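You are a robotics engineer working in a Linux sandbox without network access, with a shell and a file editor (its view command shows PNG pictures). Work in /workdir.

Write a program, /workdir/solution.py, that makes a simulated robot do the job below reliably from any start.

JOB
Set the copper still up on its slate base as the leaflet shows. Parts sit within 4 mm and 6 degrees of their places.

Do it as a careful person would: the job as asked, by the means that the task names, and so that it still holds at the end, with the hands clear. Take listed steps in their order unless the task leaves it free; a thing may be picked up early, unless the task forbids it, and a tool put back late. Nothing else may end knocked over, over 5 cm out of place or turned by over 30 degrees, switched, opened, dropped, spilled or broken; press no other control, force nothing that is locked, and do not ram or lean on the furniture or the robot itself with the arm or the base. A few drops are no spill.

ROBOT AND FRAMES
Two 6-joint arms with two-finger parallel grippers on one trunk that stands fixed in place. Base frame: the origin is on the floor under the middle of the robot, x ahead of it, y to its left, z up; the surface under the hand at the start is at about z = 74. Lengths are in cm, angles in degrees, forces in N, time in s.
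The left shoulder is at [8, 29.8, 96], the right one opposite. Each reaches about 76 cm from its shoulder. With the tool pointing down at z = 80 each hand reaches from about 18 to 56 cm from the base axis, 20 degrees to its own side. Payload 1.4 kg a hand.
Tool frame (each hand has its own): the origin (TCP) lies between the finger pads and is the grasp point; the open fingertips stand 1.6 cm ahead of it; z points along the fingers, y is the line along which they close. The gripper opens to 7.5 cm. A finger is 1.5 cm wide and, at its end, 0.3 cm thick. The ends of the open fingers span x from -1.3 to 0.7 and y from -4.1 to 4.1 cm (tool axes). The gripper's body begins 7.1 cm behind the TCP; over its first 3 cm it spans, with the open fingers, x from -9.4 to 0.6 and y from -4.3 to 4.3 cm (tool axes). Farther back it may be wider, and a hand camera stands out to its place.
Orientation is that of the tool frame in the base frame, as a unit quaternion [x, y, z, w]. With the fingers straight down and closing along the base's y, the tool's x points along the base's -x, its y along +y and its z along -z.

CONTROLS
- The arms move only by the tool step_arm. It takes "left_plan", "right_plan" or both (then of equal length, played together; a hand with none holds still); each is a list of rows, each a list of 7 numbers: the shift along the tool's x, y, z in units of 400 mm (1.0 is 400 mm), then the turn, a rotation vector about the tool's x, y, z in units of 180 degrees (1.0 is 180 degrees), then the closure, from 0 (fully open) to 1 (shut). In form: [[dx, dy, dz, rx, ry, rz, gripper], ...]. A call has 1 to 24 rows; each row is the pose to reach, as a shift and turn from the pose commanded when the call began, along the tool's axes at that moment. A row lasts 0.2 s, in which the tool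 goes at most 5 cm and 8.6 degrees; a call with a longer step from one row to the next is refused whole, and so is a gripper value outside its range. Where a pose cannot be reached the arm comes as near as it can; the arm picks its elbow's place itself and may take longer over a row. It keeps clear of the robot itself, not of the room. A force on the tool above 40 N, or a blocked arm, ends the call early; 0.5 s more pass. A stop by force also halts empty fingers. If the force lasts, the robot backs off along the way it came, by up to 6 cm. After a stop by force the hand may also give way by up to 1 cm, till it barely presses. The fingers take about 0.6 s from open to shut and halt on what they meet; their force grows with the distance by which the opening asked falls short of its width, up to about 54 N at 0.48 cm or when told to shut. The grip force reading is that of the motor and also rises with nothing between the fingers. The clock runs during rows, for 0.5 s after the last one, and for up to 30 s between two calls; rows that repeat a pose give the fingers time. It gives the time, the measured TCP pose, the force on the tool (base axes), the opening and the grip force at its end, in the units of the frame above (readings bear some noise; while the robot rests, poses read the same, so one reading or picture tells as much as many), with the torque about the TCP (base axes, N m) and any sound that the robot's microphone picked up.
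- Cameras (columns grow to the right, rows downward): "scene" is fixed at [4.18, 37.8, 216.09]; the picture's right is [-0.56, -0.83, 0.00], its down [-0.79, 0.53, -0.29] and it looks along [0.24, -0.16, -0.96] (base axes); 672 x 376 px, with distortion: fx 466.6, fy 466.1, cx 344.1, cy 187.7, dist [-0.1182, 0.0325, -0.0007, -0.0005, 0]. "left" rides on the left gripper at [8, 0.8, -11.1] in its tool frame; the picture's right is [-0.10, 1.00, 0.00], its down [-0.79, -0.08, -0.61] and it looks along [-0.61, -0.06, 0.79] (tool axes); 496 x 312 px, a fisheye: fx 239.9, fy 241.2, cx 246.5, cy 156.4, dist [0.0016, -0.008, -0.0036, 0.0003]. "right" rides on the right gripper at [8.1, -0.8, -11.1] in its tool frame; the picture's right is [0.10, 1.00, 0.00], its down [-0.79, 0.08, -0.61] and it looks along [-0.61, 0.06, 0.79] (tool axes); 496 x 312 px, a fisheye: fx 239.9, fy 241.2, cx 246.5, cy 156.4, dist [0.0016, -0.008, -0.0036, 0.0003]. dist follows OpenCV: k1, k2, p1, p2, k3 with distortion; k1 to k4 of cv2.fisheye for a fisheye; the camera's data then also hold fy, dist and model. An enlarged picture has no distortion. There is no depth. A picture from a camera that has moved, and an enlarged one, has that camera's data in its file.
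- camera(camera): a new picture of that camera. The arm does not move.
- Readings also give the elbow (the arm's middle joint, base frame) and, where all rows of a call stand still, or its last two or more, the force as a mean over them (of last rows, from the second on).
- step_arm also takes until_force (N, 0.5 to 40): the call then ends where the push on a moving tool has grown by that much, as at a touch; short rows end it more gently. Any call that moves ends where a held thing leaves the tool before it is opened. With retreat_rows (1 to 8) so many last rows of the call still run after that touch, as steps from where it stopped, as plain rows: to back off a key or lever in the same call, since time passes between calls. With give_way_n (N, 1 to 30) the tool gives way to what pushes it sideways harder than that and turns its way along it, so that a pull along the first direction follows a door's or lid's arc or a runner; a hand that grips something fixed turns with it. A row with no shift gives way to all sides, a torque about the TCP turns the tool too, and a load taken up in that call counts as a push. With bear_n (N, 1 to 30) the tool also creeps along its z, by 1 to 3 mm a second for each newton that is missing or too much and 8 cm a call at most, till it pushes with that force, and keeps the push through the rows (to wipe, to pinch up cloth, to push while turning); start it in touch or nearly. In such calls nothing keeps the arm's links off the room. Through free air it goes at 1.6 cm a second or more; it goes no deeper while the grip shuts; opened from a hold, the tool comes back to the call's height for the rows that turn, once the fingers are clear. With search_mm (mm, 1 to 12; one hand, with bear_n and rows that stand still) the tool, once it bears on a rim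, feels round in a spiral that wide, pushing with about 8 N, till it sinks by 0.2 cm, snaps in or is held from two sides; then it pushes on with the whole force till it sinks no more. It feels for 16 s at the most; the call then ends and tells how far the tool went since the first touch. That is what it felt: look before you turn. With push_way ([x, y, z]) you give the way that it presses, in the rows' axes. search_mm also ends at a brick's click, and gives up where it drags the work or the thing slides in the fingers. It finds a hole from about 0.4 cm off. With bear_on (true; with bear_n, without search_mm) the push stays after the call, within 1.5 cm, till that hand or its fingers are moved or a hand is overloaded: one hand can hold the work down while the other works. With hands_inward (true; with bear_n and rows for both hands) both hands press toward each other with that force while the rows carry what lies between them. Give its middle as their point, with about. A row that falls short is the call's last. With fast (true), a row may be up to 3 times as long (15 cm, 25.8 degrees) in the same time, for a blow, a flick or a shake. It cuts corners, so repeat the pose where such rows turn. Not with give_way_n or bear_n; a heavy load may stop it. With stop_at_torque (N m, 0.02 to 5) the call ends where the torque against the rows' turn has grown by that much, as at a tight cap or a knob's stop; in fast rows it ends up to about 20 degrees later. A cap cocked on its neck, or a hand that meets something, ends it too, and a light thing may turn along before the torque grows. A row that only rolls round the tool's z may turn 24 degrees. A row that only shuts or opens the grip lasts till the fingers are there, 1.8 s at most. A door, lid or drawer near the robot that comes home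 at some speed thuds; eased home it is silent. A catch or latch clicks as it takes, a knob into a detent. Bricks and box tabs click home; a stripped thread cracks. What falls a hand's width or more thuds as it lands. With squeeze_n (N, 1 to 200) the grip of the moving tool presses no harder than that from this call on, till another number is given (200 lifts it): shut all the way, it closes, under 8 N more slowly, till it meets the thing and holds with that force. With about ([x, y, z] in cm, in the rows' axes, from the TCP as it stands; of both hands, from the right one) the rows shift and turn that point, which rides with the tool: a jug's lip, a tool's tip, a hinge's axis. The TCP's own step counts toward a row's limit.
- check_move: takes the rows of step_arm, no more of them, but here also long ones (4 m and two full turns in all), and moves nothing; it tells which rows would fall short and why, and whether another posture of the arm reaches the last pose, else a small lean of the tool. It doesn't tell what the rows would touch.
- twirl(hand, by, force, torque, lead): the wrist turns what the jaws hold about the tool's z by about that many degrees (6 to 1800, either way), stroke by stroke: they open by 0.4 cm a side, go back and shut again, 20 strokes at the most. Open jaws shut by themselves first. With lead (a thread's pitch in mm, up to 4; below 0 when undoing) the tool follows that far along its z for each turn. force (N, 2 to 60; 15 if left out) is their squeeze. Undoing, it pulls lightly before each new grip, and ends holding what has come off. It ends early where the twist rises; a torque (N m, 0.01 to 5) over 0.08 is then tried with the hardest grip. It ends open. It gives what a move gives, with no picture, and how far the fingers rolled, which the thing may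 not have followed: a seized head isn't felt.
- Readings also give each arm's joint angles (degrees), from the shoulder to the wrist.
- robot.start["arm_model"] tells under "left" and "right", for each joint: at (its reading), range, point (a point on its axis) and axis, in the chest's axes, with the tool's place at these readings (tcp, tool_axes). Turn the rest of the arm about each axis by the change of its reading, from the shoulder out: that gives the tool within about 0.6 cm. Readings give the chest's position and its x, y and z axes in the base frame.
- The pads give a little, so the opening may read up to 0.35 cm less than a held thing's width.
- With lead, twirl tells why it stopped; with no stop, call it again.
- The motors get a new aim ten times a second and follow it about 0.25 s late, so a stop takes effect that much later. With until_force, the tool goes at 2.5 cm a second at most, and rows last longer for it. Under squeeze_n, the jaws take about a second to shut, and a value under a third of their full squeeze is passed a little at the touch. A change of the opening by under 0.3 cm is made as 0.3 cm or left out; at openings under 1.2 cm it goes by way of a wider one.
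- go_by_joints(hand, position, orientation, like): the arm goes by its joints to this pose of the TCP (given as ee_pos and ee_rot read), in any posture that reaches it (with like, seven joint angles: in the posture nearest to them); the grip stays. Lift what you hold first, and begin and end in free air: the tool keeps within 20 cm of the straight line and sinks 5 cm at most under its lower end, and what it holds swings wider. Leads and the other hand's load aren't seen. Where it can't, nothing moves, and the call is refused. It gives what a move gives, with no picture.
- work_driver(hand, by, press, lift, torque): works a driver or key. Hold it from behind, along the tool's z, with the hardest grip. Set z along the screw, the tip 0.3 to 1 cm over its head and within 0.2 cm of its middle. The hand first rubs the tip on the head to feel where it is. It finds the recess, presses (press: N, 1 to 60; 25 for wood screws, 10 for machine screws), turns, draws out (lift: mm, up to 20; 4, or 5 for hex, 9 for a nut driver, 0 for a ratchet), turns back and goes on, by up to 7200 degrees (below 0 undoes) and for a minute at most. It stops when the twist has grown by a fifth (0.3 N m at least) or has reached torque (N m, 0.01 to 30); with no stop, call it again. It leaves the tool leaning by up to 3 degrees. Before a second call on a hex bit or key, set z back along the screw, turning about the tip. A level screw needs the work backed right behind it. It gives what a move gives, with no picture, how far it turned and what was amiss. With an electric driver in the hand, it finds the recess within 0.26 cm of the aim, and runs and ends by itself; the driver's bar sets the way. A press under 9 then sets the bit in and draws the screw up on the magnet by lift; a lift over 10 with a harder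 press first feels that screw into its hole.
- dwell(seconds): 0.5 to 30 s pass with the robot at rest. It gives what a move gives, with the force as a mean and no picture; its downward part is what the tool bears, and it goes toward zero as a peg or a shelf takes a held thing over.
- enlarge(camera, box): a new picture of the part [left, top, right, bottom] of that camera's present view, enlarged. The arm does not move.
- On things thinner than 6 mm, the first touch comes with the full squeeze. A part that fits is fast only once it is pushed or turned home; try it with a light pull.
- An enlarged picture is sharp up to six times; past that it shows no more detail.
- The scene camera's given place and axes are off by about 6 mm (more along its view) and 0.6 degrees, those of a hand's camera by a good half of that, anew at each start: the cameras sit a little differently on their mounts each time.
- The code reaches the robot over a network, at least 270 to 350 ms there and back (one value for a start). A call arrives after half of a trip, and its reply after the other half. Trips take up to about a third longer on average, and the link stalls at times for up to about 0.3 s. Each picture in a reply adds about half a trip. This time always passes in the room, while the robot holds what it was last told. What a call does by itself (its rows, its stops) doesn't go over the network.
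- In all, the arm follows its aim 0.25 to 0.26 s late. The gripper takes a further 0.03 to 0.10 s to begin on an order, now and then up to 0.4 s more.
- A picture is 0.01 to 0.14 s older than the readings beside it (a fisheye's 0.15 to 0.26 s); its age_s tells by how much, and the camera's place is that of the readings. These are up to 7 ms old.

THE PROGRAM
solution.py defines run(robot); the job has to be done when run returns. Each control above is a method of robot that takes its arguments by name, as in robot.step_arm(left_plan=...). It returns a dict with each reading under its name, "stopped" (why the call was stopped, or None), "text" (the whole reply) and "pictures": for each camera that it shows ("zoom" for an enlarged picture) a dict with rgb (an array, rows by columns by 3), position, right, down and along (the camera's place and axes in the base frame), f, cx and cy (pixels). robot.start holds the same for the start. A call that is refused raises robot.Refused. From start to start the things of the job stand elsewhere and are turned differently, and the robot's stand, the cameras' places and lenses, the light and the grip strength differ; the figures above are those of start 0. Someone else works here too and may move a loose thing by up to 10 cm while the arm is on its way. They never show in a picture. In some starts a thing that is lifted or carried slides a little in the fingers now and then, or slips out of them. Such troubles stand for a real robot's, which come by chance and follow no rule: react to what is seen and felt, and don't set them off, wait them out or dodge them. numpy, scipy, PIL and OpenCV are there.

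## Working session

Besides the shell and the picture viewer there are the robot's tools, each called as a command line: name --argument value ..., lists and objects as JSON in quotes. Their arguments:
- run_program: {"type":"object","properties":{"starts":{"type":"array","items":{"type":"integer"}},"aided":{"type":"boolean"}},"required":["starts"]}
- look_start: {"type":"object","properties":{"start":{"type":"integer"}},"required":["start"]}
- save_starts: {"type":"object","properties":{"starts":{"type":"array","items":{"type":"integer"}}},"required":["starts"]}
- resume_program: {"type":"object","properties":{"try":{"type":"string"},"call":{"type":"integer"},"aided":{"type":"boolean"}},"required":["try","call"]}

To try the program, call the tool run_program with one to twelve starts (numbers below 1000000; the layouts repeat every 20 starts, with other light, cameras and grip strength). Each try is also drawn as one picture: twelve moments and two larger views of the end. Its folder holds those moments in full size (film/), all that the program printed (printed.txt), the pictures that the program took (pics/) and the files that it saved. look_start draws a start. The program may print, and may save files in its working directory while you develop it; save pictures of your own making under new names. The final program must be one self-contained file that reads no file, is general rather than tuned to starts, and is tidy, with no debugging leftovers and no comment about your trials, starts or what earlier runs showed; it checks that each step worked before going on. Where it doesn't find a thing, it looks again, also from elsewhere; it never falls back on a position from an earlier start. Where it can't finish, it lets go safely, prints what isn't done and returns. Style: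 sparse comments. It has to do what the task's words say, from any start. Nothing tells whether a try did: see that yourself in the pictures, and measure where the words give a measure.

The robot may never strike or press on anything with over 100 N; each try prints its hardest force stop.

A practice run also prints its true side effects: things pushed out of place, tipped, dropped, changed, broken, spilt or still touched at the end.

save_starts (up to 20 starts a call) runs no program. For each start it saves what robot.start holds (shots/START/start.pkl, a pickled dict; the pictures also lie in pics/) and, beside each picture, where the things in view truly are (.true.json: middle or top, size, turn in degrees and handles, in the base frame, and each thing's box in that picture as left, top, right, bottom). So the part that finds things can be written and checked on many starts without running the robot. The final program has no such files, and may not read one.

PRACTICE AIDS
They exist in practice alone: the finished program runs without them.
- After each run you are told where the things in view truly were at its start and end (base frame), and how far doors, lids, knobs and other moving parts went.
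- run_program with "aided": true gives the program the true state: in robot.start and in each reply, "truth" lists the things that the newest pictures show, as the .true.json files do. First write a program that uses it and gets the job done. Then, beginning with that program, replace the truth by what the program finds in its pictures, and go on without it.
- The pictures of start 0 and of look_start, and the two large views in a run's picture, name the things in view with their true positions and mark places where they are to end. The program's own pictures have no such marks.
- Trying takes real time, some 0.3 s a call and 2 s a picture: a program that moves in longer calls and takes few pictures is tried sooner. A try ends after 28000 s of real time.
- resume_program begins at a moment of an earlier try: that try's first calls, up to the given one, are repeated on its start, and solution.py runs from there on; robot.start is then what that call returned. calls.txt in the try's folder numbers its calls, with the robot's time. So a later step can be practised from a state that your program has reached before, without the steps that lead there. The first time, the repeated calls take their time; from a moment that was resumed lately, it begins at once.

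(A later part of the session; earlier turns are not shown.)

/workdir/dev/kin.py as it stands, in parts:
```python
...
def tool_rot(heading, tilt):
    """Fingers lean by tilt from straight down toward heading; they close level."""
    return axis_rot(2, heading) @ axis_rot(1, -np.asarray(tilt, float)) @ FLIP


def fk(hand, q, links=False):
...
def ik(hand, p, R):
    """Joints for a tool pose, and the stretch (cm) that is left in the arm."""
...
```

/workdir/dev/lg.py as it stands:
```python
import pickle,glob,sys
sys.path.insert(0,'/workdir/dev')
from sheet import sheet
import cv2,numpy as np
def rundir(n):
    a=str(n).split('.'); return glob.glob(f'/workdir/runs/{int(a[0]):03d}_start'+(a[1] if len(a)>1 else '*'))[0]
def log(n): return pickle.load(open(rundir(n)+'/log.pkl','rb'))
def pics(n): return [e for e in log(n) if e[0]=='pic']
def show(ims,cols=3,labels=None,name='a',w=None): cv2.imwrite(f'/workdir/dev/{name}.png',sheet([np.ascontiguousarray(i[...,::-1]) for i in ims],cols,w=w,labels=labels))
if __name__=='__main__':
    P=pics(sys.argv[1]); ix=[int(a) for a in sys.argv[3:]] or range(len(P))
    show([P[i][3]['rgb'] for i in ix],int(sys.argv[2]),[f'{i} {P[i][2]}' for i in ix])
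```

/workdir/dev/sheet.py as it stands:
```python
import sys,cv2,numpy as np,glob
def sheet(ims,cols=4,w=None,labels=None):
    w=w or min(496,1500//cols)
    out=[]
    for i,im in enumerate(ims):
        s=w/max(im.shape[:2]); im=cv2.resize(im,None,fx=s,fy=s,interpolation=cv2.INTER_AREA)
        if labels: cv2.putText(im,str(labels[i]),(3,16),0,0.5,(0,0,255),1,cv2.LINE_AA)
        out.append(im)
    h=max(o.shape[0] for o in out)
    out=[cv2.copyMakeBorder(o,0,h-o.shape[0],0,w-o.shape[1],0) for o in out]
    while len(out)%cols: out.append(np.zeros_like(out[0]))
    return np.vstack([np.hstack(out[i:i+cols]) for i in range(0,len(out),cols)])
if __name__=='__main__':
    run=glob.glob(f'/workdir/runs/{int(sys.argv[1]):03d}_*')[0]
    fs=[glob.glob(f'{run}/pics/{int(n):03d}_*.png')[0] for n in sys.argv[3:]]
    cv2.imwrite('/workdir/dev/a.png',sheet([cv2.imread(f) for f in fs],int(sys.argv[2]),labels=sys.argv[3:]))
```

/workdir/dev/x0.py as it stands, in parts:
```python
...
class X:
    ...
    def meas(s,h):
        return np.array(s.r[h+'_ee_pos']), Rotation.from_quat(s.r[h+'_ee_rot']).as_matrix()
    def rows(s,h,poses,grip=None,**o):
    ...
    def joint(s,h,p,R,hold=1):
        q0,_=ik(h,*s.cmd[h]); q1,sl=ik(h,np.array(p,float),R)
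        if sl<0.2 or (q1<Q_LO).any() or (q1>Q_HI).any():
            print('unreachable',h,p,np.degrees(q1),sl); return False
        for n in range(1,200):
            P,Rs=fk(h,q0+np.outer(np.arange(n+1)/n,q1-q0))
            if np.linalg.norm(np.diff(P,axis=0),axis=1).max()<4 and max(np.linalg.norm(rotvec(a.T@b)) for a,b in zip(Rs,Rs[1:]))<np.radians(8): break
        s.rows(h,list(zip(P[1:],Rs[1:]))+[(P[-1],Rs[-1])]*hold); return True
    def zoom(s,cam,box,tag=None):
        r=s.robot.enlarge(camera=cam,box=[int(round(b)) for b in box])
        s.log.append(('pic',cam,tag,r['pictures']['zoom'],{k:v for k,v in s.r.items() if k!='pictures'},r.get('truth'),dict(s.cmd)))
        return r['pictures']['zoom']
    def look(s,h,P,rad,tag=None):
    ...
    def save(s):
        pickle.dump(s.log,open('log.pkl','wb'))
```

View /workdir/dev/a.png

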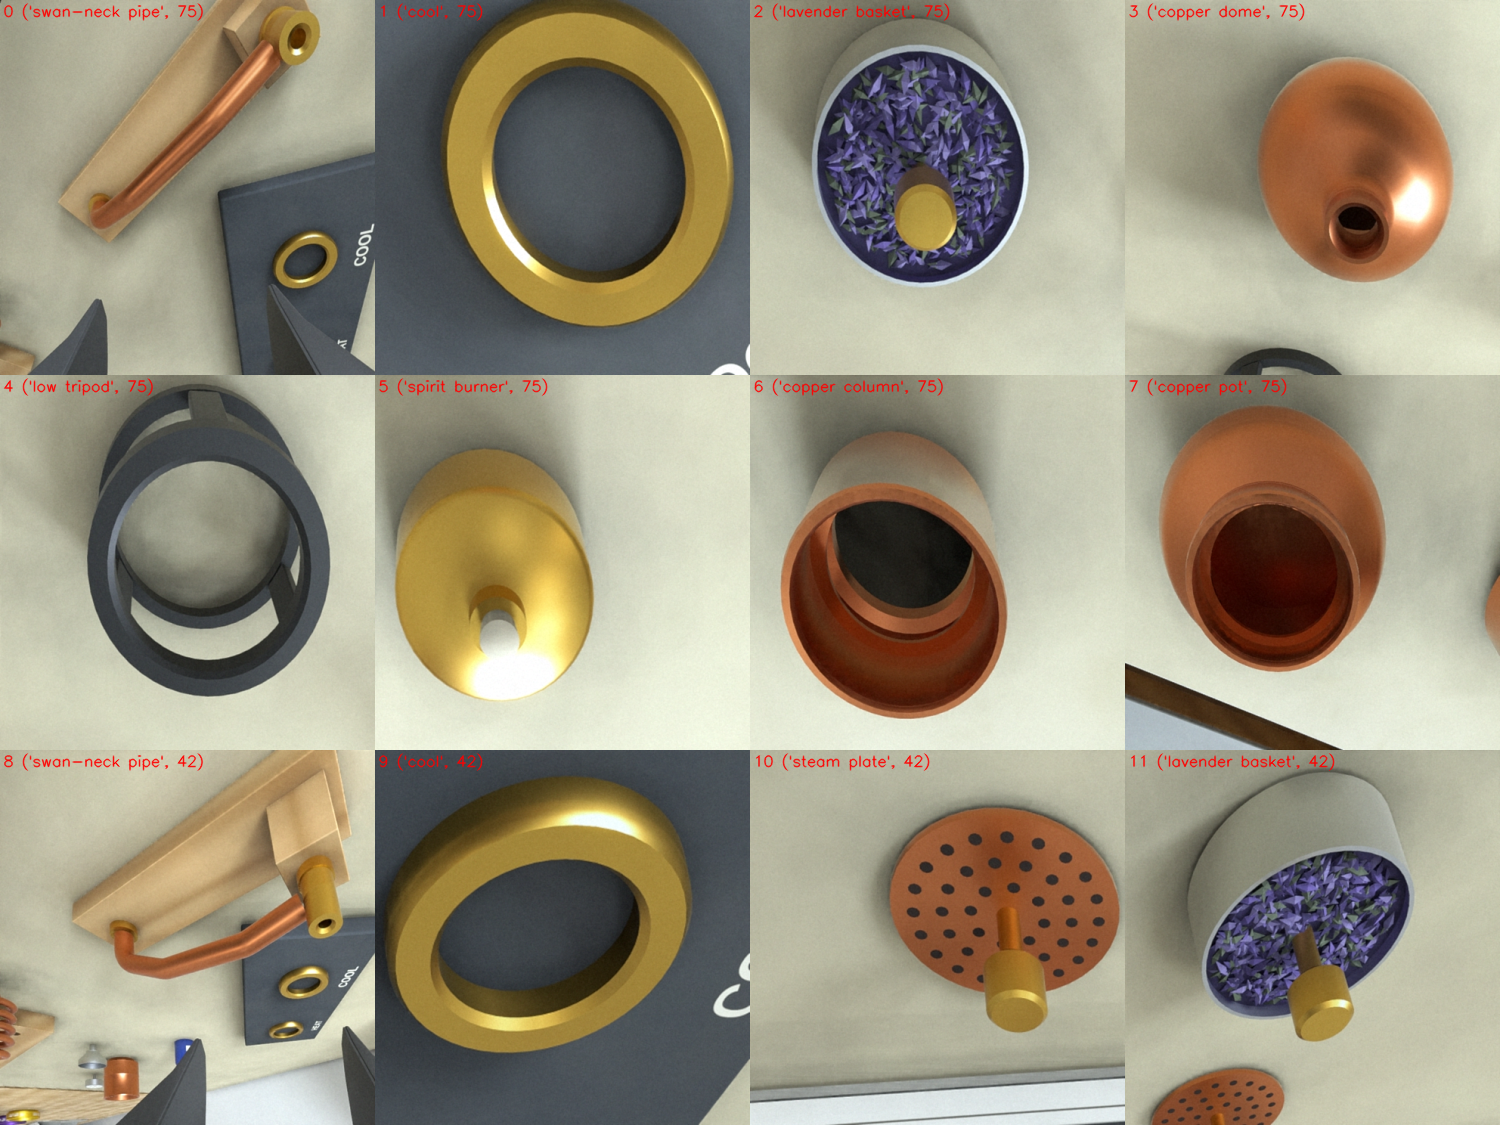

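```bash
cd /workdir/dev; rm -f b.png; python3 -c "
from lg import *
P=pics(8);Q=pics(7)
show([P[i][3]['rgb'] for i in (0,1,2)]+[Q[i][3]['rgb'] for i in (30,36,43)],3,name='b')
"
```

```text
(no output)
```

View /workdir/dev/b.png

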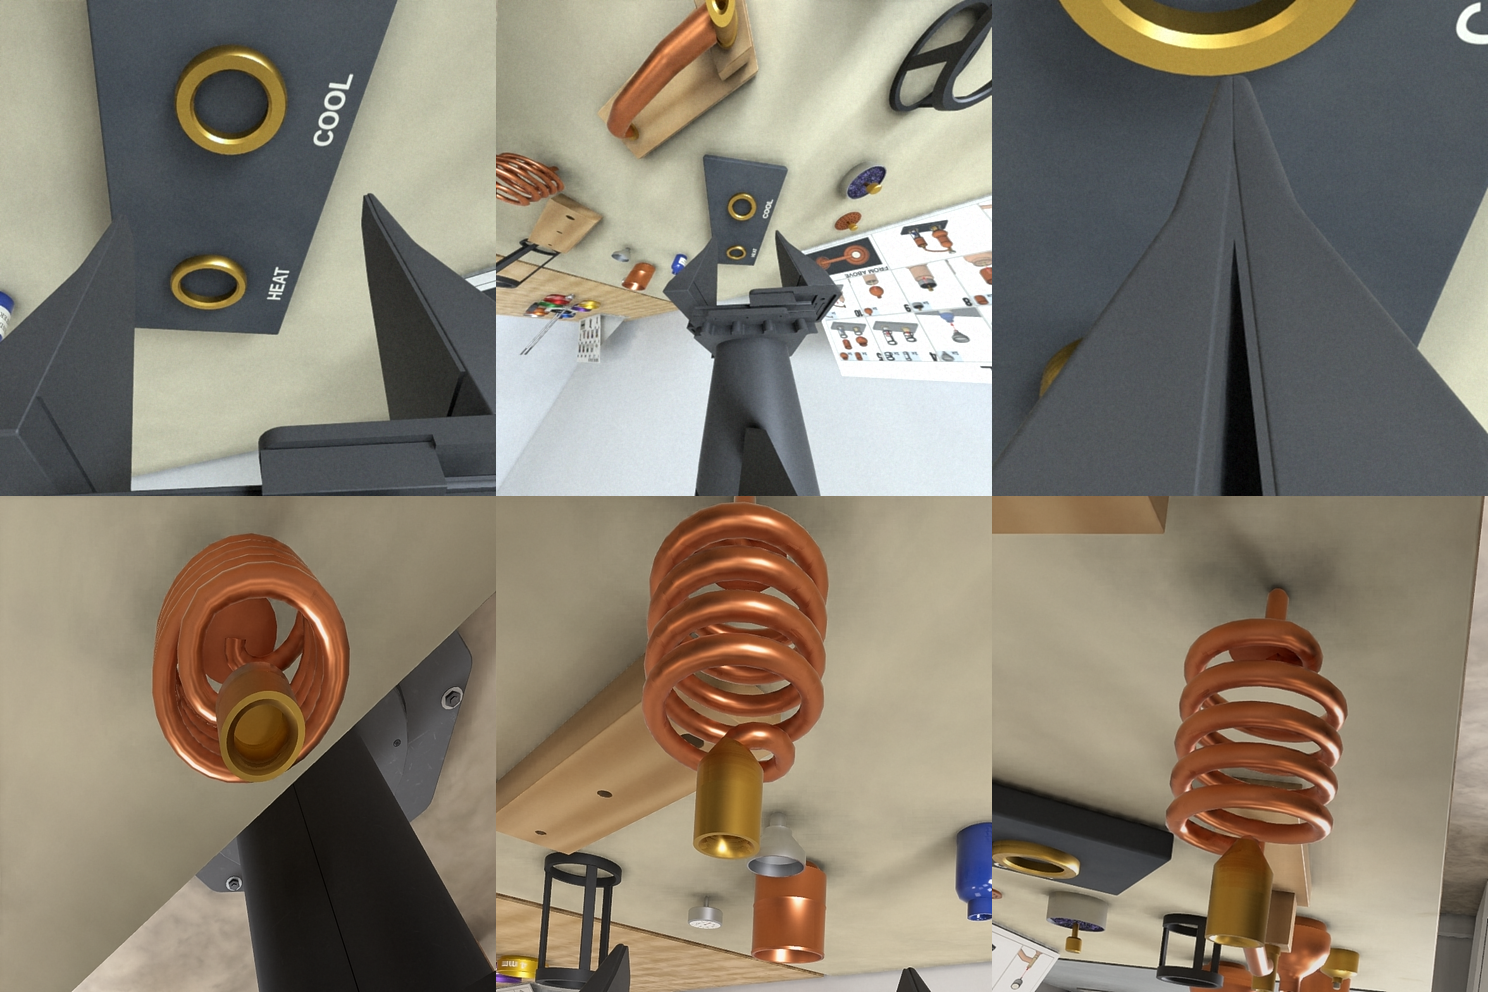

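View /workdir/dev/ov1.png

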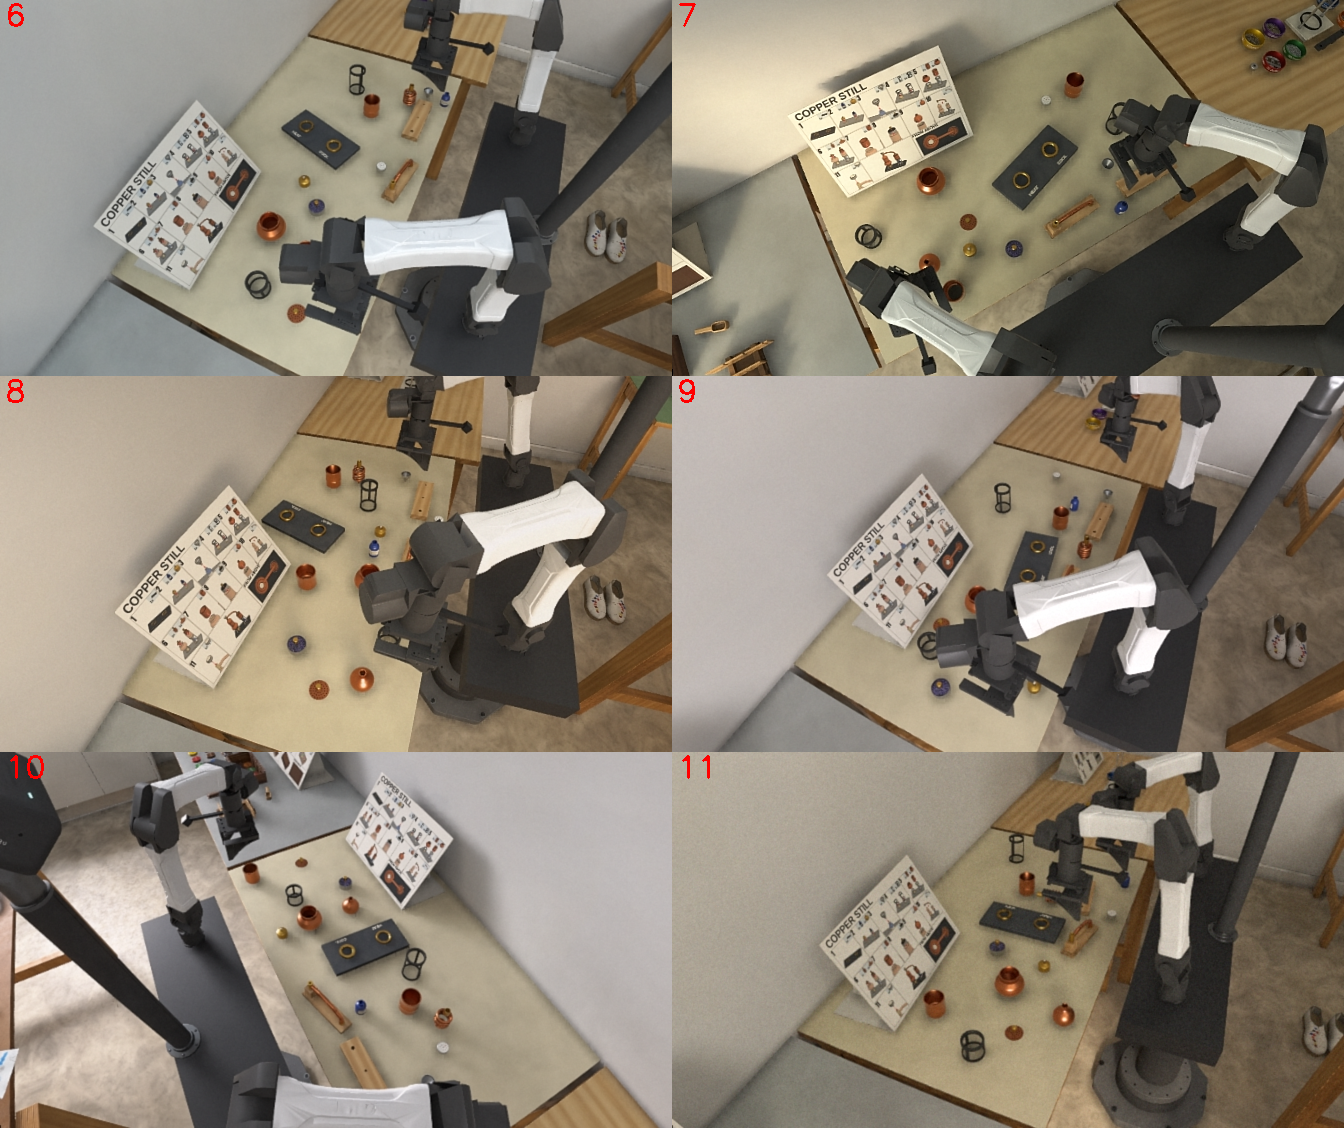

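```bash
cd /workdir/dev; cat h2.py | head -40; cat e2.py | head -40; python3 - <<'E'
from lg import *
L=log('6.0')
e=[e for e in L if e[0]=='move'][5]
print({k:v for k,v in e[3].items() if k not in('truth',)})
p=pics(7)[0][3]; print({k:v for k,v in p.items() if k!='rgb'})
E
```

```text
from lg import *
from kin import *
np.set_printoptions(precision=2,suppress=True,linewidth=200,floatmode='fixed',sign=' ')
L=log(sys.argv[1]); q0=None
for e in L[int(sys.argv[2]):int(sys.argv[3])]:
    if e[0]=='mark': print(e); continue
    h=e[1]; p=np.array(e[3][h+'_ee_pos']); qc=np.degrees(ik(h,*e[2])[0]); qm=np.degrees(ik(h,p,Rotation.from_quat(e[3][h+'_ee_rot']).as_matrix())[0])
    if q0 is None: q0=qc;p0=e[2][0]
    print((qc-q0)[:4],qm-q0,e[2][0]-p0,p-p0,np.array(e[3][h+'_contact_force']).round(0).astype(int))
def run(robot):
    x=X(robot); h='left'
    for p,R in (([52,15,90],tool_rot(np.radians(-10),np.radians(35))),([40,12,88],tool_rot(np.radians(-50),np.radians(10)))):
        x.joint(h,p,R); q,_=ik(h,np.array(p,float),R)
        sc=np.radians([0.3,1,1,0.7,0.6,0.6])
        x.log.append(('mark','loop'))
        for a in list(np.arange(0,2.01,.1))+list(np.arange(2,-2.01,-.2))+list(np.arange(-2,2.01,.4)):
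            x.rows(h,[fk(h,q+sc*a*[1,1,-1,1,1,1])])
        x.log.append(('mark','rand'))
        rng=np.random.default_rng(0)
        for i in range(25):
            x.rows(h,[fk(h,q+sc*rng.uniform(-2,2,6))]*(1+2*(i%2)))
    x.save()
{'stopped': None, 'text': "t: 7.6\nleft_ee_pos: [52.15, 15.09, 90.6]\nleft_ee_rot: [0.084, 0.949, -0.028, 0.303]\nleft_contact_force: [-0.2, 0.4, 1.6]\nleft_torque: [-0.01, 0.05, -0.08]\nleft_width: 7.49\nleft_grasp_force: 0.1\nleft_joint angles: [18.9, 26.9, 0.0, 92.5, 25.5, 95.0, 7.3]\nleft_elbow: [19.21, 25.5, 119.5]\nright_ee_pos: [29.31, -41.3, 95.92]\nright_ee_rot: [0.002, 1.0, -0.006, -0.003]\nright_contact_force: [-1.1, 0.1, -0.5]\nright_torque: [-0.01, 0.01, 0.01]\nright_width: 7.49\nright_grasp_force: 0.1\nright_joint angles: [-21.8, 6.1, 0.0, 102.9, 70.9, 90.7, -21.5]\nright_elbow: [10.51, -31.79, 122.21]\nleft joints allow a turn about the tool's z of: [130.0, -110.0]\nchest position: [0.02, -0.03, 96.0]\nchest axes: [[1.0, 0.0, 0.0], [0.0, 1.0, 0.0], [0.0, 0.0, 1.0]]", 't': 7.6, 'left_ee_pos': [52.15, 15.09, 90.6], 'left_ee_rot': [0.084, 0.949, -0.028, 0.303], 'left_contact_force': [-0.2, 0.4, 1.6], 'left_torque': [-0.01, 0.05, -0.08], 'left_width': 7.49, 'left_grasp_force': 0.1, 'left_joint angles': [18.9, 26.9, 0.0, 92.5, 25.5, 95.0, 7.3], 'left_elbow': [19.21, 25.5, 119.5], 'right_ee_pos': [29.31, -41.3, 95.92], 'right_ee_rot': [0.002, 1.0, -0.006, -0.003], 'right_contact_force': [-1.1, 0.1, -0.5], 'right_torque': [-0.01, 0.01, 0.01], 'right_width': 7.49, 'right_grasp_force': 0.1, 'right_joint angles': [-21.8, 6.1, 0.0, 102.9, 70.9, 90.7, -21.5], 'right_elbow': [10.51, -31.79, 122.21], "left joints allow a turn about the tool's z of": [130.0, -110.0], 'chest position': [0.02, -0.03, 96.0], 'chest axes': [[1.0, 0.0, 0.0], [0.0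, 1.0, 0.0], [0.0, 0.0, 1.0]]}
{'position': array([29.33, 13.88, 97.35]), 'right': array([0.7312, 0.6817, 0.0247]), 'down': array([ 0.4195, -0.4781,  0.7717]), 'along': array([ 0.5379, -0.5539, -0.6356]), 'f': 424.4, 'cx': 238.3, 'cy': 442.2, 'age_s': 0.179}
```

```bash
cd /workdir/dev; python3 h2.py 6.0 0 95 | cut -c1-120
```

```text
[ 0.00  0.00  0.00  0.00] [ 0.25 -0.66 -0.74  0.93 -0.28 -0.30] [ 0.00  0.00  0.00] [ 0.12  0.12  0.81] [-1  2  2]
('mark', 'loop')
[ 0.00  0.00  0.00  0.00] [ 0.25 -0.67 -0.69  0.90 -0.28 -0.30] [ 0.00  0.00  0.00] [ 0.11  0.12  0.80] [ 0  1  1]
[ 0.03  0.10 -0.10  0.07] [ 0.24 -0.69 -0.65  0.87 -0.28 -0.29] [ 0.03  0.03 -0.03] [ 0.10  0.12  0.79] [ 0  0  1]
[ 0.06  0.20 -0.20  0.14] [ 0.20 -0.43 -0.75  0.82 -0.31 -0.36] [ 0.05  0.06 -0.07] [ 0.13  0.07  0.65] [ 1  0  3]
[ 0.09  0.30 -0.30  0.21] [ 0.23 -0.45 -0.61  0.59 -0.27 -0.28] [ 0.08  0.10 -0.10] [ 0.16  0.09  0.62] [ 0  0  2]
[ 0.12  0.40 -0.40  0.28] [ 0.23 -0.45 -0.55  0.54 -0.27 -0.28] [ 0.10  0.13 -0.13] [ 0.15  0.09  0.60] [ 0  0  2]
[ 0.15  0.50 -0.50  0.35] [ 0.24 -0.22 -0.52  0.54 -0.18 -0.18] [ 0.13  0.16 -0.16] [ 0.12  0.13  0.39] [-2  2  1]
[ 0.18  0.60 -0.60  0.42] [ 0.35 -0.25 -0.44  0.47 -0.35 -0.24] [ 0.15  0.19 -0.20] [ 0.13  0.18  0.38] [-2  2  0]
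[ 0.21  0.70 -0.70  0.49] [ 0.32 -0.07 -0.40  0.39 -0.15  0.09] [ 0.17  0.22 -0.23] [ 0.13  0.19  0.23] [-1  0  1]
[ 0.24  0.80 -0.80  0.56] [ 0.32 -0.09 -0.37  0.38 -0.15  0.10] [ 0.20  0.25 -0.26] [ 0.12  0.19  0.23] [-1  0  0]
[ 0.27  0.90 -0.90  0.63] [ 0.39  0.30 -0.47  0.48 -0.01  0.13] [ 0.22  0.29 -0.30] [ 0.12  0.29 -0.05] [-4  1 -1]
[ 0.30  1.00 -1.00  0.70] [ 0.43  0.31 -0.53  0.52 -0.04  0.10] [ 0.25  0.32 -0.33] [ 0.14  0.32 -0.03] [-4  2  0]
[ 0.33  1.10 -1.10  0.77] [ 0.47  0.42 -0.66  0.68 -0.05  0.20] [ 0.27  0.35 -0.36] [ 0.14  0.34 -0.07] [-3  1  0]
[ 0.36  1.20 -1.20  0.84] [ 0.45  0.79 -1.05  0.85  0.15  0.53] [ 0.30  0.38 -0.39] [ 0.24  0.32 -0.16] [-3  2 -1]
[ 0.39  1.30 -1.30  0.91] [ 0.48  0.82 -1.00  0.76  0.13  0.50] [ 0.32  0.41 -0.43] [ 0.25  0.34 -0.20] [-4  0  0]
[ 0.42  1.40 -1.40  0.98] [ 0.48  0.76 -0.86  0.58  0.19  0.60] [ 0.35  0.45 -0.46] [ 0.26  0.35 -0.20] [-3  2  0]
[ 0.45  1.50 -1.50  1.05] [ 0.54  0.79 -0.91  0.59  0.15  0.54] [ 0.37  0.48 -0.49] [ 0.29  0.39 -0.20] [-2  0  0]
[ 0.48  1.60 -1.60  1.12] [ 0.43  1.04 -1.02  0.73  0.79  0.72] [ 0.39  0.51 -0.53] [ 0.29  0.47 -0.35] [-6  2 -2]
[ 0.51  1.70 -1.70  1.19] [ 0.49  1.05 -1.16  0.72  0.78  0.65] [ 0.42  0.54 -0.56] [ 0.38  0.50 -0.27] [-4  1 -1]
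[ 0.54  1.80 -1.80  1.26] [ 0.55  1.08 -1.12  0.64  0.78  0.71] [ 0.44  0.58 -0.59] [ 0.40  0.54 -0.31] [-2  0  0]
[ 0.57  1.90 -1.90  1.33] [ 0.54  1.08 -1.16  0.68  0.79  0.72] [ 0.47  0.61 -0.63] [ 0.40  0.53 -0.29] [-3  1  0]
[ 0.60  2.00 -2.00  1.40] [ 0.55  1.23 -1.24  0.79  0.97  1.03] [ 0.49  0.64 -0.66] [ 0.40  0.57 -0.38] [-4  1  0]
[ 0.60  2.00 -2.00  1.40] [ 0.53  1.24 -1.28  0.82  0.98  1.05] [ 0.49  0.64 -0.66] [ 0.40  0.55 -0.37] [-3  0  1]
[ 0.54  1.80 -1.80  1.26] [ 0.56  1.24 -1.30  0.83  0.93  0.91] [ 0.44  0.58 -0.59] [ 0.41  0.57 -0.36] [-3  1  0]
[ 0.48  1.60 -1.60  1.12] [ 0.49  1.22 -1.32  0.88  0.97  0.97] [ 0.39  0.51 -0.53] [ 0.39  0.52 -0.34] [-2  2 -1]
[ 0.42  1.40 -1.40  0.98] [ 0.44  1.29 -1.43  0.92  0.99  1.01] [ 0.35  0.45 -0.46] [ 0.41  0.48 -0.34] [-2  0 -1]
[ 0.36  1.20 -1.20  0.84] [ 0.43  1.17 -1.26  0.70  0.85  0.81] [ 0.30  0.38 -0.39] [ 0.41  0.44 -0.31] [ 1  0  0]
[ 0.30  1.00 -1.00  0.70] [ 0.38  1.12 -1.23  0.72  0.88  0.85] [ 0.25  0.32 -0.33] [ 0.38  0.41 -0.29] [ 1  0  0]
[ 0.24  0.80 -0.80  0.56] [ 0.37  1.13 -1.24  0.73  0.89  0.86] [ 0.20  0.25 -0.26] [ 0.38  0.40 -0.29] [ 0  0  0]
[ 0.18  0.60 -0.60  0.42] [ 0.27  1.09 -1.19  0.72  0.94  0.94] [ 0.15  0.19 -0.20] [ 0.34  0.34 -0.29] [ 0  0  0]
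[ 0.12  0.40 -0.40  0.28] [ 0.34  1.14 -1.32  0.87  0.64  0.49] [ 0.10  0.13 -0.13] [ 0.34  0.34 -0.28] [ 2 -1  0]
[ 0.06  0.20 -0.20  0.14] [ 0.27  1.15 -0.83  0.65  0.73  0.56] [ 0.05  0.06 -0.07] [ 0.17  0.36 -0.54] [ 0 -1 -1]
[ 0.00  0.00  0.00  0.00] [ 0.21  0.91 -0.37  0.24  0.48  0.31] [ 0.00  0.00  0.00] [ 0.09  0.28 -0.55] [ 2  0  0]
[-0.06 -0.20  0.20 -0.14] [ 0.21  0.80 -0.35  0.33  0.48  0.31] [-0.05 -0.06  0.07] [ 0.06  0.29 -0.49] [ 3 -2  1]
[-0.12 -0.40  0.40 -0.28] [ 0.23  0.59 -0.21  0.24  0.21  0.13] [-0.10 -0.13  0.13] [ 0.03  0.25 -0.39] [ 4 -2  0]
[-0.18 -0.60  0.60 -0.42] [ 0.22  0.34  0.05  0.04 -0.04 -0.04] [-0.15 -0.19  0.20] [-0.02  0.19 -0.31] [ 3 -1  0]
[-0.24 -0.80  0.80 -0.56] [ 0.17  0.33 -0.00  0.08 -0.19 -0.19] [-0.20 -0.25  0.26] [-0.03  0.12 -0.28] [ 3 -1  0]
[-0.30 -1.00  1.00 -0.70] [ 0.11  0.32  0.03  0.06 -0.19 -0.25] [-0.26 -0.31  0.33] [-0.05  0.08 -0.29] [ 2 -1  0]
[-0.36 -1.20  1.20 -0.84] [-0.01 -0.11  0.27  0.03 -0.59 -0.62] [-0.31 -0.38  0.39] [-0.18 -0.08 -0.09] [ 5 -3  1]
[-0.42 -1.40  1.40 -0.98] [-0.12 -0.08  0.28  0.03 -0.42 -0.56] [-0.36 -0.44  0.45] [-0.20 -0.12 -0.11] [ 4  0  1]
[-0.48 -1.60  1.60 -1.12] [-0.04 -0.39  0.34  0.11 -0.69 -0.69] [-0.41 -0.50  0.52] [-0.23 -0.11  0.08] [ 6 -3  0]
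[-0.54 -1.80  1.80 -1.26] [-0.13 -0.58  0.61 -0.14 -0.89 -0.79] [-0.47 -0.56  0.58] [-0.29 -0.23  0.12] [ 4  0  2]
[-0.60 -2.00  2.00 -1.40] [-0.25 -0.79  0.81 -0.21 -0.80 -1.06] [-0.52 -0.62  0.65] [-0.36 -0.26  0.18] [ 3 -2  0]
[-0.60 -2.00  2.00 -1.40] [-0.27 -0.80  0.83 -0.22 -0.79 -1.04] [-0.52 -0.62  0.65] [-0.37 -0.27  0.18] [ 4 -1  1]
[-0.48 -1.60  1.60 -1.12] [-0.13 -0.83  1.01 -0.57 -1.03 -1.01] [-0.41 -0.50  0.52] [-0.31 -0.24  0.15] [ 2  0  0]
[-0.36 -1.20  1.20 -0.84] [-0.18 -0.86  1.17 -0.68 -0.89 -1.00] [-0.31 -0.38  0.39] [-0.35 -0.23  0.10] [-3  1 -1]
[-0.24 -0.80  0.80 -0.56] [ 0.02 -0.78  0.92 -0.38 -0.96 -0.92] [-0.20 -0.25  0.26] [-0.30 -0.10  0.13] [-3  2 -1]
[-0.12 -0.40  0.40 -0.28] [ 0.02 -0.75  0.66 -0.39 -0.77 -0.53] [-0.10 -0.13  0.13] [-0.16 -0.12  0.27] [-4  2 -1]
[ 0.00  0.00  0.00  0.00] [ 0.08 -0.66  0.40 -0.34 -0.26 -0.51] [ 0.00  0.00  0.00] [-0.00  0.03  0.35] [-1  0  0]
[ 0.12  0.40 -0.40  0.28] [ 0.10  0.21 -0.79  0.53 -0.09 -0.30] [ 0.10  0.13 -0.13] [ 0.19  0.02  0.21] [-4  2  0]
[ 0.24  0.80 -0.80  0.56] [ 0.18  0.21 -0.75  0.48 -0.10 -0.26] [ 0.20  0.25 -0.26] [ 0.21  0.08  0.19] [-2  0  0]
[ 0.36  1.20 -1.20  0.84] [ 0.31  0.77 -1.17  0.79  0.39  0.21] [ 0.30  0.38 -0.39] [ 0.31  0.27 -0.06] [-5  2 -1]
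[ 0.48  1.60 -1.60  1.12] [ 0.42  1.25 -1.75  1.18  0.56  0.32] [ 0.39  0.51 -0.53] [ 0.44  0.37 -0.17] [-1 -1  0]
[ 0.60  2.00 -2.00  1.40] [ 0.49  1.56 -1.86  1.28  0.82  0.67] [ 0.49  0.64 -0.66] [ 0.46  0.48 -0.37] [-2  2 -1]
('mark', 'rand')
[ 0.16 -0.92 -1.84 -1.35] [ 0.40  0.40 -2.28 -0.30  0.56  0.71] [ 1.52 -0.23  2.15] [ 1.30  0.03  1.12] [ 5 -1  1]
[ 0.13  0.92  0.17  1.22] [ 0.34  0.51 -0.19  0.79  0.67 -1.05] [-0.52  0.62 -1.03] [-0.09  0.62 -0.42] [ 0  0  0]
[ 0.43 -1.87  0.92 -0.91] [ 0.52 -0.42  0.03  0.03  0.83 -0.32] [ 0.24  0.56  1.13] [ 0.22  0.67  0.33] [ 6 -2 -1]
[-0.24 -0.31 -1.89 -1.05] [ 0.12 -0.79 -1.96 -0.63  0.74  0.09] [ 1.26 -0.56  1.61] [ 1.31 -0.12  1.98] [-3  2  0]
[ 0.14 -0.47  1.99  1.35] [ 0.09 -0.52  1.07  0.91  0.64  0.09] [-1.36  0.70 -1.01] [-0.73  0.52 -0.36] [ 0  0  1]
[ 0.23 -0.44 -1.46  0.62] [ 0.27 -0.69 -1.51  0.91  0.46 -0.14] [ 0.58  0.06  1.13] [ 0.56  0.20  1.32] [ 0  0  0]
[-0.02  1.56  1.74 -0.40] [ 0.22  1.21  0.89  0.19  0.41 -0.27] [-0.89  0.38 -2.19] [-0.55  0.53 -1.52] [ 0  0  2]
[ 0.11 -0.65 -0.43  1.09] [ 0.31  0.95 -0.32  1.53 -0.11  0.03] [-0.16 -0.07  0.58] [-0.44  0.39 -0.84] [ 2  0 -2]
[-0.50  1.33  1.15 -0.73] [-0.29  0.99  0.39 -0.38  0.72 -0.80] [-0.49  0.09 -1.61] [-0.16  0.08 -0.95] [ 3  0  2]
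[-0.20 -1.40 -0.20  0.83] [-0.04 -0.19 -0.63  1.33 -0.40 -0.98] [-0.18 -0.23  1.09] [-0.20 -0.01  0.29] [ 2  0  0]
[-0.11 -1.21 -1.64  0.22] [-0.08 -0.01 -2.28  1.44 -0.20  0.09] [ 0.71 -0.53  1.94] [ 0.52 -0.32  1.12] [-3  2 -1]
[-0.36  1.77 -0.54 -1.10] [-0.15  0.99 -1.96  0.01 -0.06  0.72] [ 0.40 -0.45 -0.92] [ 0.79 -0.49  0.37] [ 0  1  2]
[-0.07  1.82 -0.00 -0.21] [-0.03  1.63 -1.08  0.13  0.08  0.67] [-0.13 -0.02 -1.43] [ 0.30 -0.16 -0.70] [-2  1  1]
[ 0.54 -0.16  1.03 -0.01] [ 0.38  1.61 -0.69  0.63 -0.05  0.61] [-0.35  0.57 -0.48] [ 0.02  0.27 -1.00] [ 3 -2 -1]
[-0.10  0.94  0.84  1.21] [ 0.18  1.37  0.13  0.72 -0.77  0.59] [-1.09 -0.04 -1.46] [-0.51  0.05 -1.31] [ 2 -1  0]
[ 0.51  1.87 -1.94  1.02] [ 0.41  1.61 -2.00  0.87  0.78  0.84] [ 0.59  0.52 -0.53] [ 0.65  0.32 -0.26] [-4  1 -1]
[-0.42  1.89  1.56  0.90] [ 0.05  1.73  0.33  1.25  0.05 -0.40] [-1.45  0.18 -2.55] [-0.80  0.37 -1.78] [ 3  0  2]
[ 0.36  1.69 -0.94  0.11] [ 0.20  1.81 -0.92  0.92  0.11  0.76] [ 0.31  0.09 -0.84] [-0.03  0.16 -1.07] [-3  1  0]
[-0.55  0.93  0.46 -1.32] [-0.12  1.69 -0.68 -0.40  0.14 -0.82] [ 0.08 -0.27 -0.78] [ 0.29 -0.10 -0.90] [ 3 -1  1]
[ 0.31  0.05  1.72 -1.21] [ 0.25  1.30  0.72 -0.51  0.27 -0.92] [-0.24  0.69 -0.83] [-0.21  0.45 -1.38] [ 4 -2  0]
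[-0.19 -0.28  1.86  0.17] [ 0.05  1.01  0.86  0.21  0.01 -0.72] [-1.04  0.07 -0.91] [-0.59  0.31 -1.35] [ 0  1 -1]
[ 0.47 -1.10 -1.50 -0.59] [ 0.32  0.05 -1.51  0.05  0.01 -0.42] [ 1.15  0.08  1.93] [ 0.79  0.05  0.86] [ 0  1 -2]
[ 0.37  0.24 -0.85 -0.24] [ 0.27  0.18 -1.49 -0.01  0.32 -0.22] [ 0.63  0.33  0.37] [ 0.80  0.08  0.76] [ 0 -1  0]
[ 0.55 -0.52  0.21  0.26] [ 0.41  0.09 -0.83  0.20  0.53 -0.73] [ 0.07  0.79  0.26] [ 0.48  0.42  0.40] [ 2 -1  1]
[-0.11  1.64 -1.83  0.90] [ 0.09  1.13 -2.18  1.30  0.32  0.44] [ 0.33 -0.34 -0.40] [ 0.51 -0.03  0.16] [-6  3 -1]
[-9.50  0.52 -1.28 26.09] [ -9.06   1.10  -2.00  25.91  -8.54 -28.30] [-12.00  -3.00  -2.00] [-11.49  -2.85  -2.06] [ 3 
('mark', 'loop')
[-9.50  0.52 -1.28 26.09] [ -9.06   1.08  -1.97  25.90  -8.54 -28.29] [-12.00  -3.00  -2.00] [-11.50  -2.85  -2.06] [ 2 
[-9.47  0.62 -1.38 26.16] [ -9.07   1.06  -1.95  25.89  -8.54 -28.28] [-11.98  -2.97  -2.02] [-11.51  -2.85  -2.06] [ 3 
[-9.44  0.72 -1.48 26.23] [ -9.09   1.15  -1.96  26.06  -8.43 -28.23] [-11.95  -2.95  -2.04] [-11.57  -2.80  -2.11] [ 1 
[-9.41  0.82 -1.58 26.30] [ -9.11   1.14  -1.95  26.05  -8.43 -28.21] [-11.93  -2.92  -2.06] [-11.58  -2.81  -2.11] [ 2 
[-9.38  0.92 -1.68 26.37] [ -9.08   1.14  -1.95  26.05  -8.43 -28.24] [-11.91  -2.90  -2.08] [-11.57  -2.79  -2.11] [ 0 
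[-9.35  1.02 -1.78 26.44] [ -9.07   1.21  -2.07  26.45  -8.45 -28.26] [-11.88  -2.87  -2.10] [-11.67  -2.74  -2.10] [ 0 
[-9.32  1.12 -1.88 26.51] [ -9.08   1.16  -1.99  26.43  -8.34 -28.26] [-11.86  -2.85  -2.13] [-11.68  -2.70  -2.10] [-1 
[-9.29  1.22 -1.98 26.58] [ -9.07   1.17  -2.02  26.44  -8.34 -28.27] [-11.84  -2.82  -2.15] [-11.67  -2.70  -2.10] [ 0 
[-9.26  1.32 -2.08 26.65] [ -9.02   1.27  -2.47  26.91  -8.47 -28.31] [-11.81  -2.80  -2.17] [-11.64  -2.72  -1.97] [-3 
[-9.23  1.42 -2.18 26.72] [ -8.97   1.28  -2.49  26.92  -8.48 -28.36] [-11.79  -2.77  -2.19] [-11.62  -2.69  -1.97] [-3 
[-9.20  1.52 -2.28 26.79] [ -9.01   1.30  -2.54  26.95  -8.36 -28.33] [-11.77  -2.75  -2.21] [-11.61  -2.69  -1.96] [-3 
[-9.17  1.62 -2.38 26.86] [ -9.03   1.31  -2.55  26.96  -8.36 -28.31] [-11.74  -2.72  -2.23] [-11.61  -2.70  -1.96] [-2 
```

```bash
cd /workdir/dev; cat > e5.py <<'E'
def run(robot):
    x=X(robot); rng=np.random.default_rng(0); D=np.radians
    if abs(robot.start['left_ee_pos'][0]-33.18)<0.01 and abs(robot.start['left_ee_pos'][1]-27.57)<0.01:
        x.joint('right',[36,-22,108],tool_rot(D(70),D(68)))
        for hd,tl,g in ((0,0,0),(0,0,.6),(-90,0,0),(-90,0,.6),(-90,45,0),(60,0,0)):
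            x.joint('left',[40,18,96],tool_rot(D(hd),D(tl))); x.rows('left',[x.cmd['left']]*4,grip=g)
            p,R=x.meas('left'); x.look('right',p+R@[-2,0,-7],17,(hd,tl,g)); x.look('right',p+R@[-2,0,-3],8,(hd,tl,g))
            if hd==0: x.zoom('left',[100,60,400,312],('own',g))
        x.save(); return
    d=D([0.3,1.1,1.0,.7,.6,.6]); out=[]
    def qm(h): return ik(h,*x.meas(h))[0]
    def send(h,Q): x.rows(h,[fk(h,q) for q in Q])
    for h,p,R in (('left',[52,15,95],tool_rot(D(-10),D(35))),('right',[40,-12,92],tool_rot(D(50),D(10)))):
        p=np.array(p,float); x.joint(h,p,R)
        for amp,n,per in ((0,2,2),(.7,6,2),(1.0,6,2),(1.4,6,2),(2,8,2),(1.0,8,4),(1.3,12,4)):
            for i in range(10):
                g=p+rng.uniform(-.6,.6,3); q=ik(h,g,R)[0]
                w=np.array([(1 if (k//(per//2))%2 else -1)*min(1,(n-k)/(n*.7)) for k in range(n)]+[0])
                send(h,q+np.outer(w*amp,d*[1,1,-1,1,1,1]))
                out.append((h,(amp,n,per),x.meas(h)[0]-g,np.degrees(qm(h)-q)))
    pickle.dump(out,open('out.pkl','wb')); x.save()
E
cat kin.py x0.py e5.py > ../solution.py
```

```text
(no output)
```

run_program --starts '[0,21,42]' --aided true

```text
start 0: the program ran to its end; ended at 36 s after 27 calls; force stops 0; side effects: none; picture: runs/012_start0/film.png
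truly, at the start (base frame, cm): slate base middle [53.5, 6.7, 75.2], turned 143.0 degrees; spirit burner middle [33.3, 41.5, 75.8], turned -35.0 degrees; low tripod middle [45.6, 34.0, 76.7], turned 91.0 degrees; copper pot middle [48.3, 55.9, 77.3], turned -78.0 degrees; steam plate middle [64.3, 28.6, 75.3], turned -153.0 degrees; copper column middle [36.1, 52.7, 76.9], turned 178.0 degrees; lavender basket middle [54.5, 29.1, 76.2], turned 83.0 degrees; copper dome middle [35.8, 30.5, 76.9], turned 87.0 degrees; blue bottle middle [54.1, -13.7, 76.7], turned 143.0 degrees; bottle funnel middle [44.2, -22.4, 75.6], turned 10.0 degrees; tall tripod middle [32.8, -39.9, 78.9], turned 75.0 degrees; cooling bucket middle [51.6, -27.7, 77.5], turned 74.0 degrees; cooling coil middle [29.8, -10.6, 78.9], turned 115.0 degrees; swan-neck pipe middle [34.3, 10.6, 78.0], turned -97.0 degrees; dial thermometer middle [52.3, -38.7, 75.3], turned -81.0 degrees; parts block middle [34.0, -25.0, 75.0], turned -90.0 degrees
truly, at the end (base frame, cm): slate base middle [53.5, 6.7, 75.2], turned 143.0 degrees; spirit burner middle [33.3, 41.5, 75.8], turned -35.0 degrees; low tripod middle [45.6, 34.0, 76.7], turned 91.0 degrees; copper pot middle [48.3, 55.9, 77.3], turned -78.0 degrees; steam plate middle [64.3, 28.6, 75.3], turned -153.0 degrees; copper column middle [36.1, 52.7, 76.9], turned 178.0 degrees; lavender basket middle [54.5, 29.1, 76.2], turned 83.0 degrees; copper dome middle [35.8, 30.5, 76.9], turned 87.0 degrees; blue bottle middle [54.1, -13.7, 76.7], turned 143.0 degrees; bottle funnel middle [44.2, -22.4, 75.6], turned 10.0 degrees; tall tripod middle [32.8, -39.9, 78.9], turned 75.0 degrees; cooling bucket middle [51.6, -27.7, 77.5], turned 74.0 degrees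; cooling coil middle [29.8, -10.6, 78.9], turned 115.0 degrees; swan-neck pipe middle [34.3, 10.6, 78.0], turned -97.0 degrees; dial thermometer middle [52.3, -38.7, 75.3], turned -81.0 degrees; pipe rest middle [34.3, 10.6, 76.3], turned -97.0 degrees

start 21: the program ran to its end; ended at 349 s after 142 calls; force stops 0; side effects: none; picture: runs/012_start21/film.png
truly, at the start (base frame, cm): slate base middle [58.5, 4.8, 75.2], turned -93.0 degrees; spirit burner middle [30.5, 43.3, 75.8], turned 124.0 degrees; low tripod middle [41.3, 39.4, 76.7], turned 119.0 degrees; copper pot middle [62.6, 25.8, 77.3], turned -82.0 degrees; steam plate middle [26.3, 16.9, 75.3], turned 150.0 degrees; copper column middle [57.6, 41.2, 76.9], turned -91.0 degrees; lavender basket middle [29.4, -9.6, 76.2], turned 123.0 degrees; copper dome middle [50.3, 58.3, 76.9], turned 22.0 degrees; blue bottle middle [51.9, -42.4, 76.7], turned -110.0 degrees; bottle funnel middle [45.1, -6.6, 75.6], turned 84.0 degrees; tall tripod middle [54.0, -31.0, 78.9], turned -147.0 degrees; cooling bucket middle [54.5, -18.1, 77.5], turned -53.0 degrees; cooling coil middle [43.0, -32.7, 78.9], turned 68.0 degrees; swan-neck pipe middle [41.6, 7.3, 78.0], turned -105.0 degrees; dial thermometer middle [43.6, -13.2, 75.3], turned 155.0 degrees; parts block middle [34.0, -25.0, 75.0], turned -90.0 degrees
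truly, at the end (base frame, cm): slate base middle [58.5, 4.8, 75.2], turned -93.0 degrees; spirit burner middle [30.5, 43.3, 75.8], turned 124.0 degrees; low tripod middle [41.3, 39.4, 76.7], turned 119.0 degrees; copper pot middle [62.6, 25.8, 77.3], turned -82.0 degrees; steam plate middle [26.3, 16.9, 75.3], turned 150.0 degrees; copper column middle [57.6, 41.2, 76.9], turned -91.0 degrees; lavender basket middle [29.4, -9.6, 76.2], turned 123.0 degrees; copper dome middle [50.3, 58.3, 76.9], turned 22.0 degrees; blue bottle middle [51.9, -42.4, 76.7], turned -110.0 degrees; bottle funnel middle [45.1, -6.6, 75.6], turned 84.0 degrees; tall tripod middle [54.0, -31.0, 78.9], turned -147.0 degrees; cooling bucket middle [54.5, -18.1, 77.5], turned -53.0 degrees; cooling coil middle [43.0, -32.7, 78.9], turned 68.0 degrees; swan-neck pipe middle [41.6, 7.3, 78.0], turned -105.0 degrees; dial thermometer middle [43.6, -13.2, 75.3], turned 155.0 degrees; parts block middle [34.0, -25.0, 75.0], turned -90.0 degrees

start 42: the program ran to its end; ended at 342 s after 142 calls; force stops 0; side effects: none; picture: runs/012_start42/film.png
truly, at the start (base frame, cm): slate base middle [51.0, -6.7, 75.2], turned -92.0 degrees; spirit burner middle [31.1, 13.2, 75.8], turned 5.0 degrees; low tripod middle [34.2, 21.4, 76.7], turned -125.0 degrees; copper pot middle [42.3, 34.8, 77.3], turned 122.0 degrees; steam plate middle [46.2, 18.8, 75.3], turned -45.0 degrees; copper column middle [62.6, 28.3, 76.9], turned -56.0 degrees; lavender basket middle [53.6, 32.3, 76.2], turned 41.0 degrees; copper dome middle [28.4, 37.5, 76.9], turned 90.0 degrees; blue bottle middle [40.8, -6.1, 76.7], turned 152.0 degrees; bottle funnel middle [49.4, -48.0, 75.6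], turned -174.0 degrees; tall tripod middle [46.0, -34.3, 78.9], turned 113.0 degrees; cooling bucket middle [61.7, -38.5, 77.5], turned -34.0 degrees; cooling coil middle [67.8, -14.0, 78.9], turned -67.0 degrees; swan-neck pipe middle [32.6, -3.0, 78.0], turned -91.0 degrees; dial thermometer middle [55.7, -25.7, 75.3], turned 30.0 degrees; pipe rest middle [32.6, -3.0, 76.3], turned -91.0 degrees
truly, at the end (base frame, cm): slate base middle [51.0, -6.7, 75.2], turned -92.0 degrees; spirit burner middle [31.1, 13.2, 75.8], turned 5.0 degrees; low tripod middle [34.2, 21.4, 76.7], turned -125.0 degrees; copper pot middle [42.3, 34.8, 77.3], turned 122.0 degrees; steam plate middle [46.2, 18.8, 75.3], turned -45.0 degrees; copper column middle [62.6, 28.3, 76.9], turned -56.0 degrees; lavender basket middle [53.6, 32.3, 76.2], turned 41.0 degrees; copper dome middle [28.4, 37.5, 76.9], turned 90.0 degrees; blue bottle middle [40.8, -6.1, 76.7], turned 152.0 degrees; bottle funnel middle [49.4, -48.0, 75.6], turned -174.0 degrees; tall tripod middle [46.0, -34.3, 78.9], turned 113.0 degrees; cooling bucket middle [61.7, -38.5, 77.5], turned -34.0 degrees; cooling coil middle [67.8, -14.0, 78.9], turned -67.0 degrees; swan-neck pipe middle [32.6, -3.0, 78.0], turned -91.0 degrees; dial thermometer middle [55.7, -25.7, 75.3], turned 30.0 degrees; pipe rest middle [32.6, -3.0, 76.3], turned -91.0 degrees
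```

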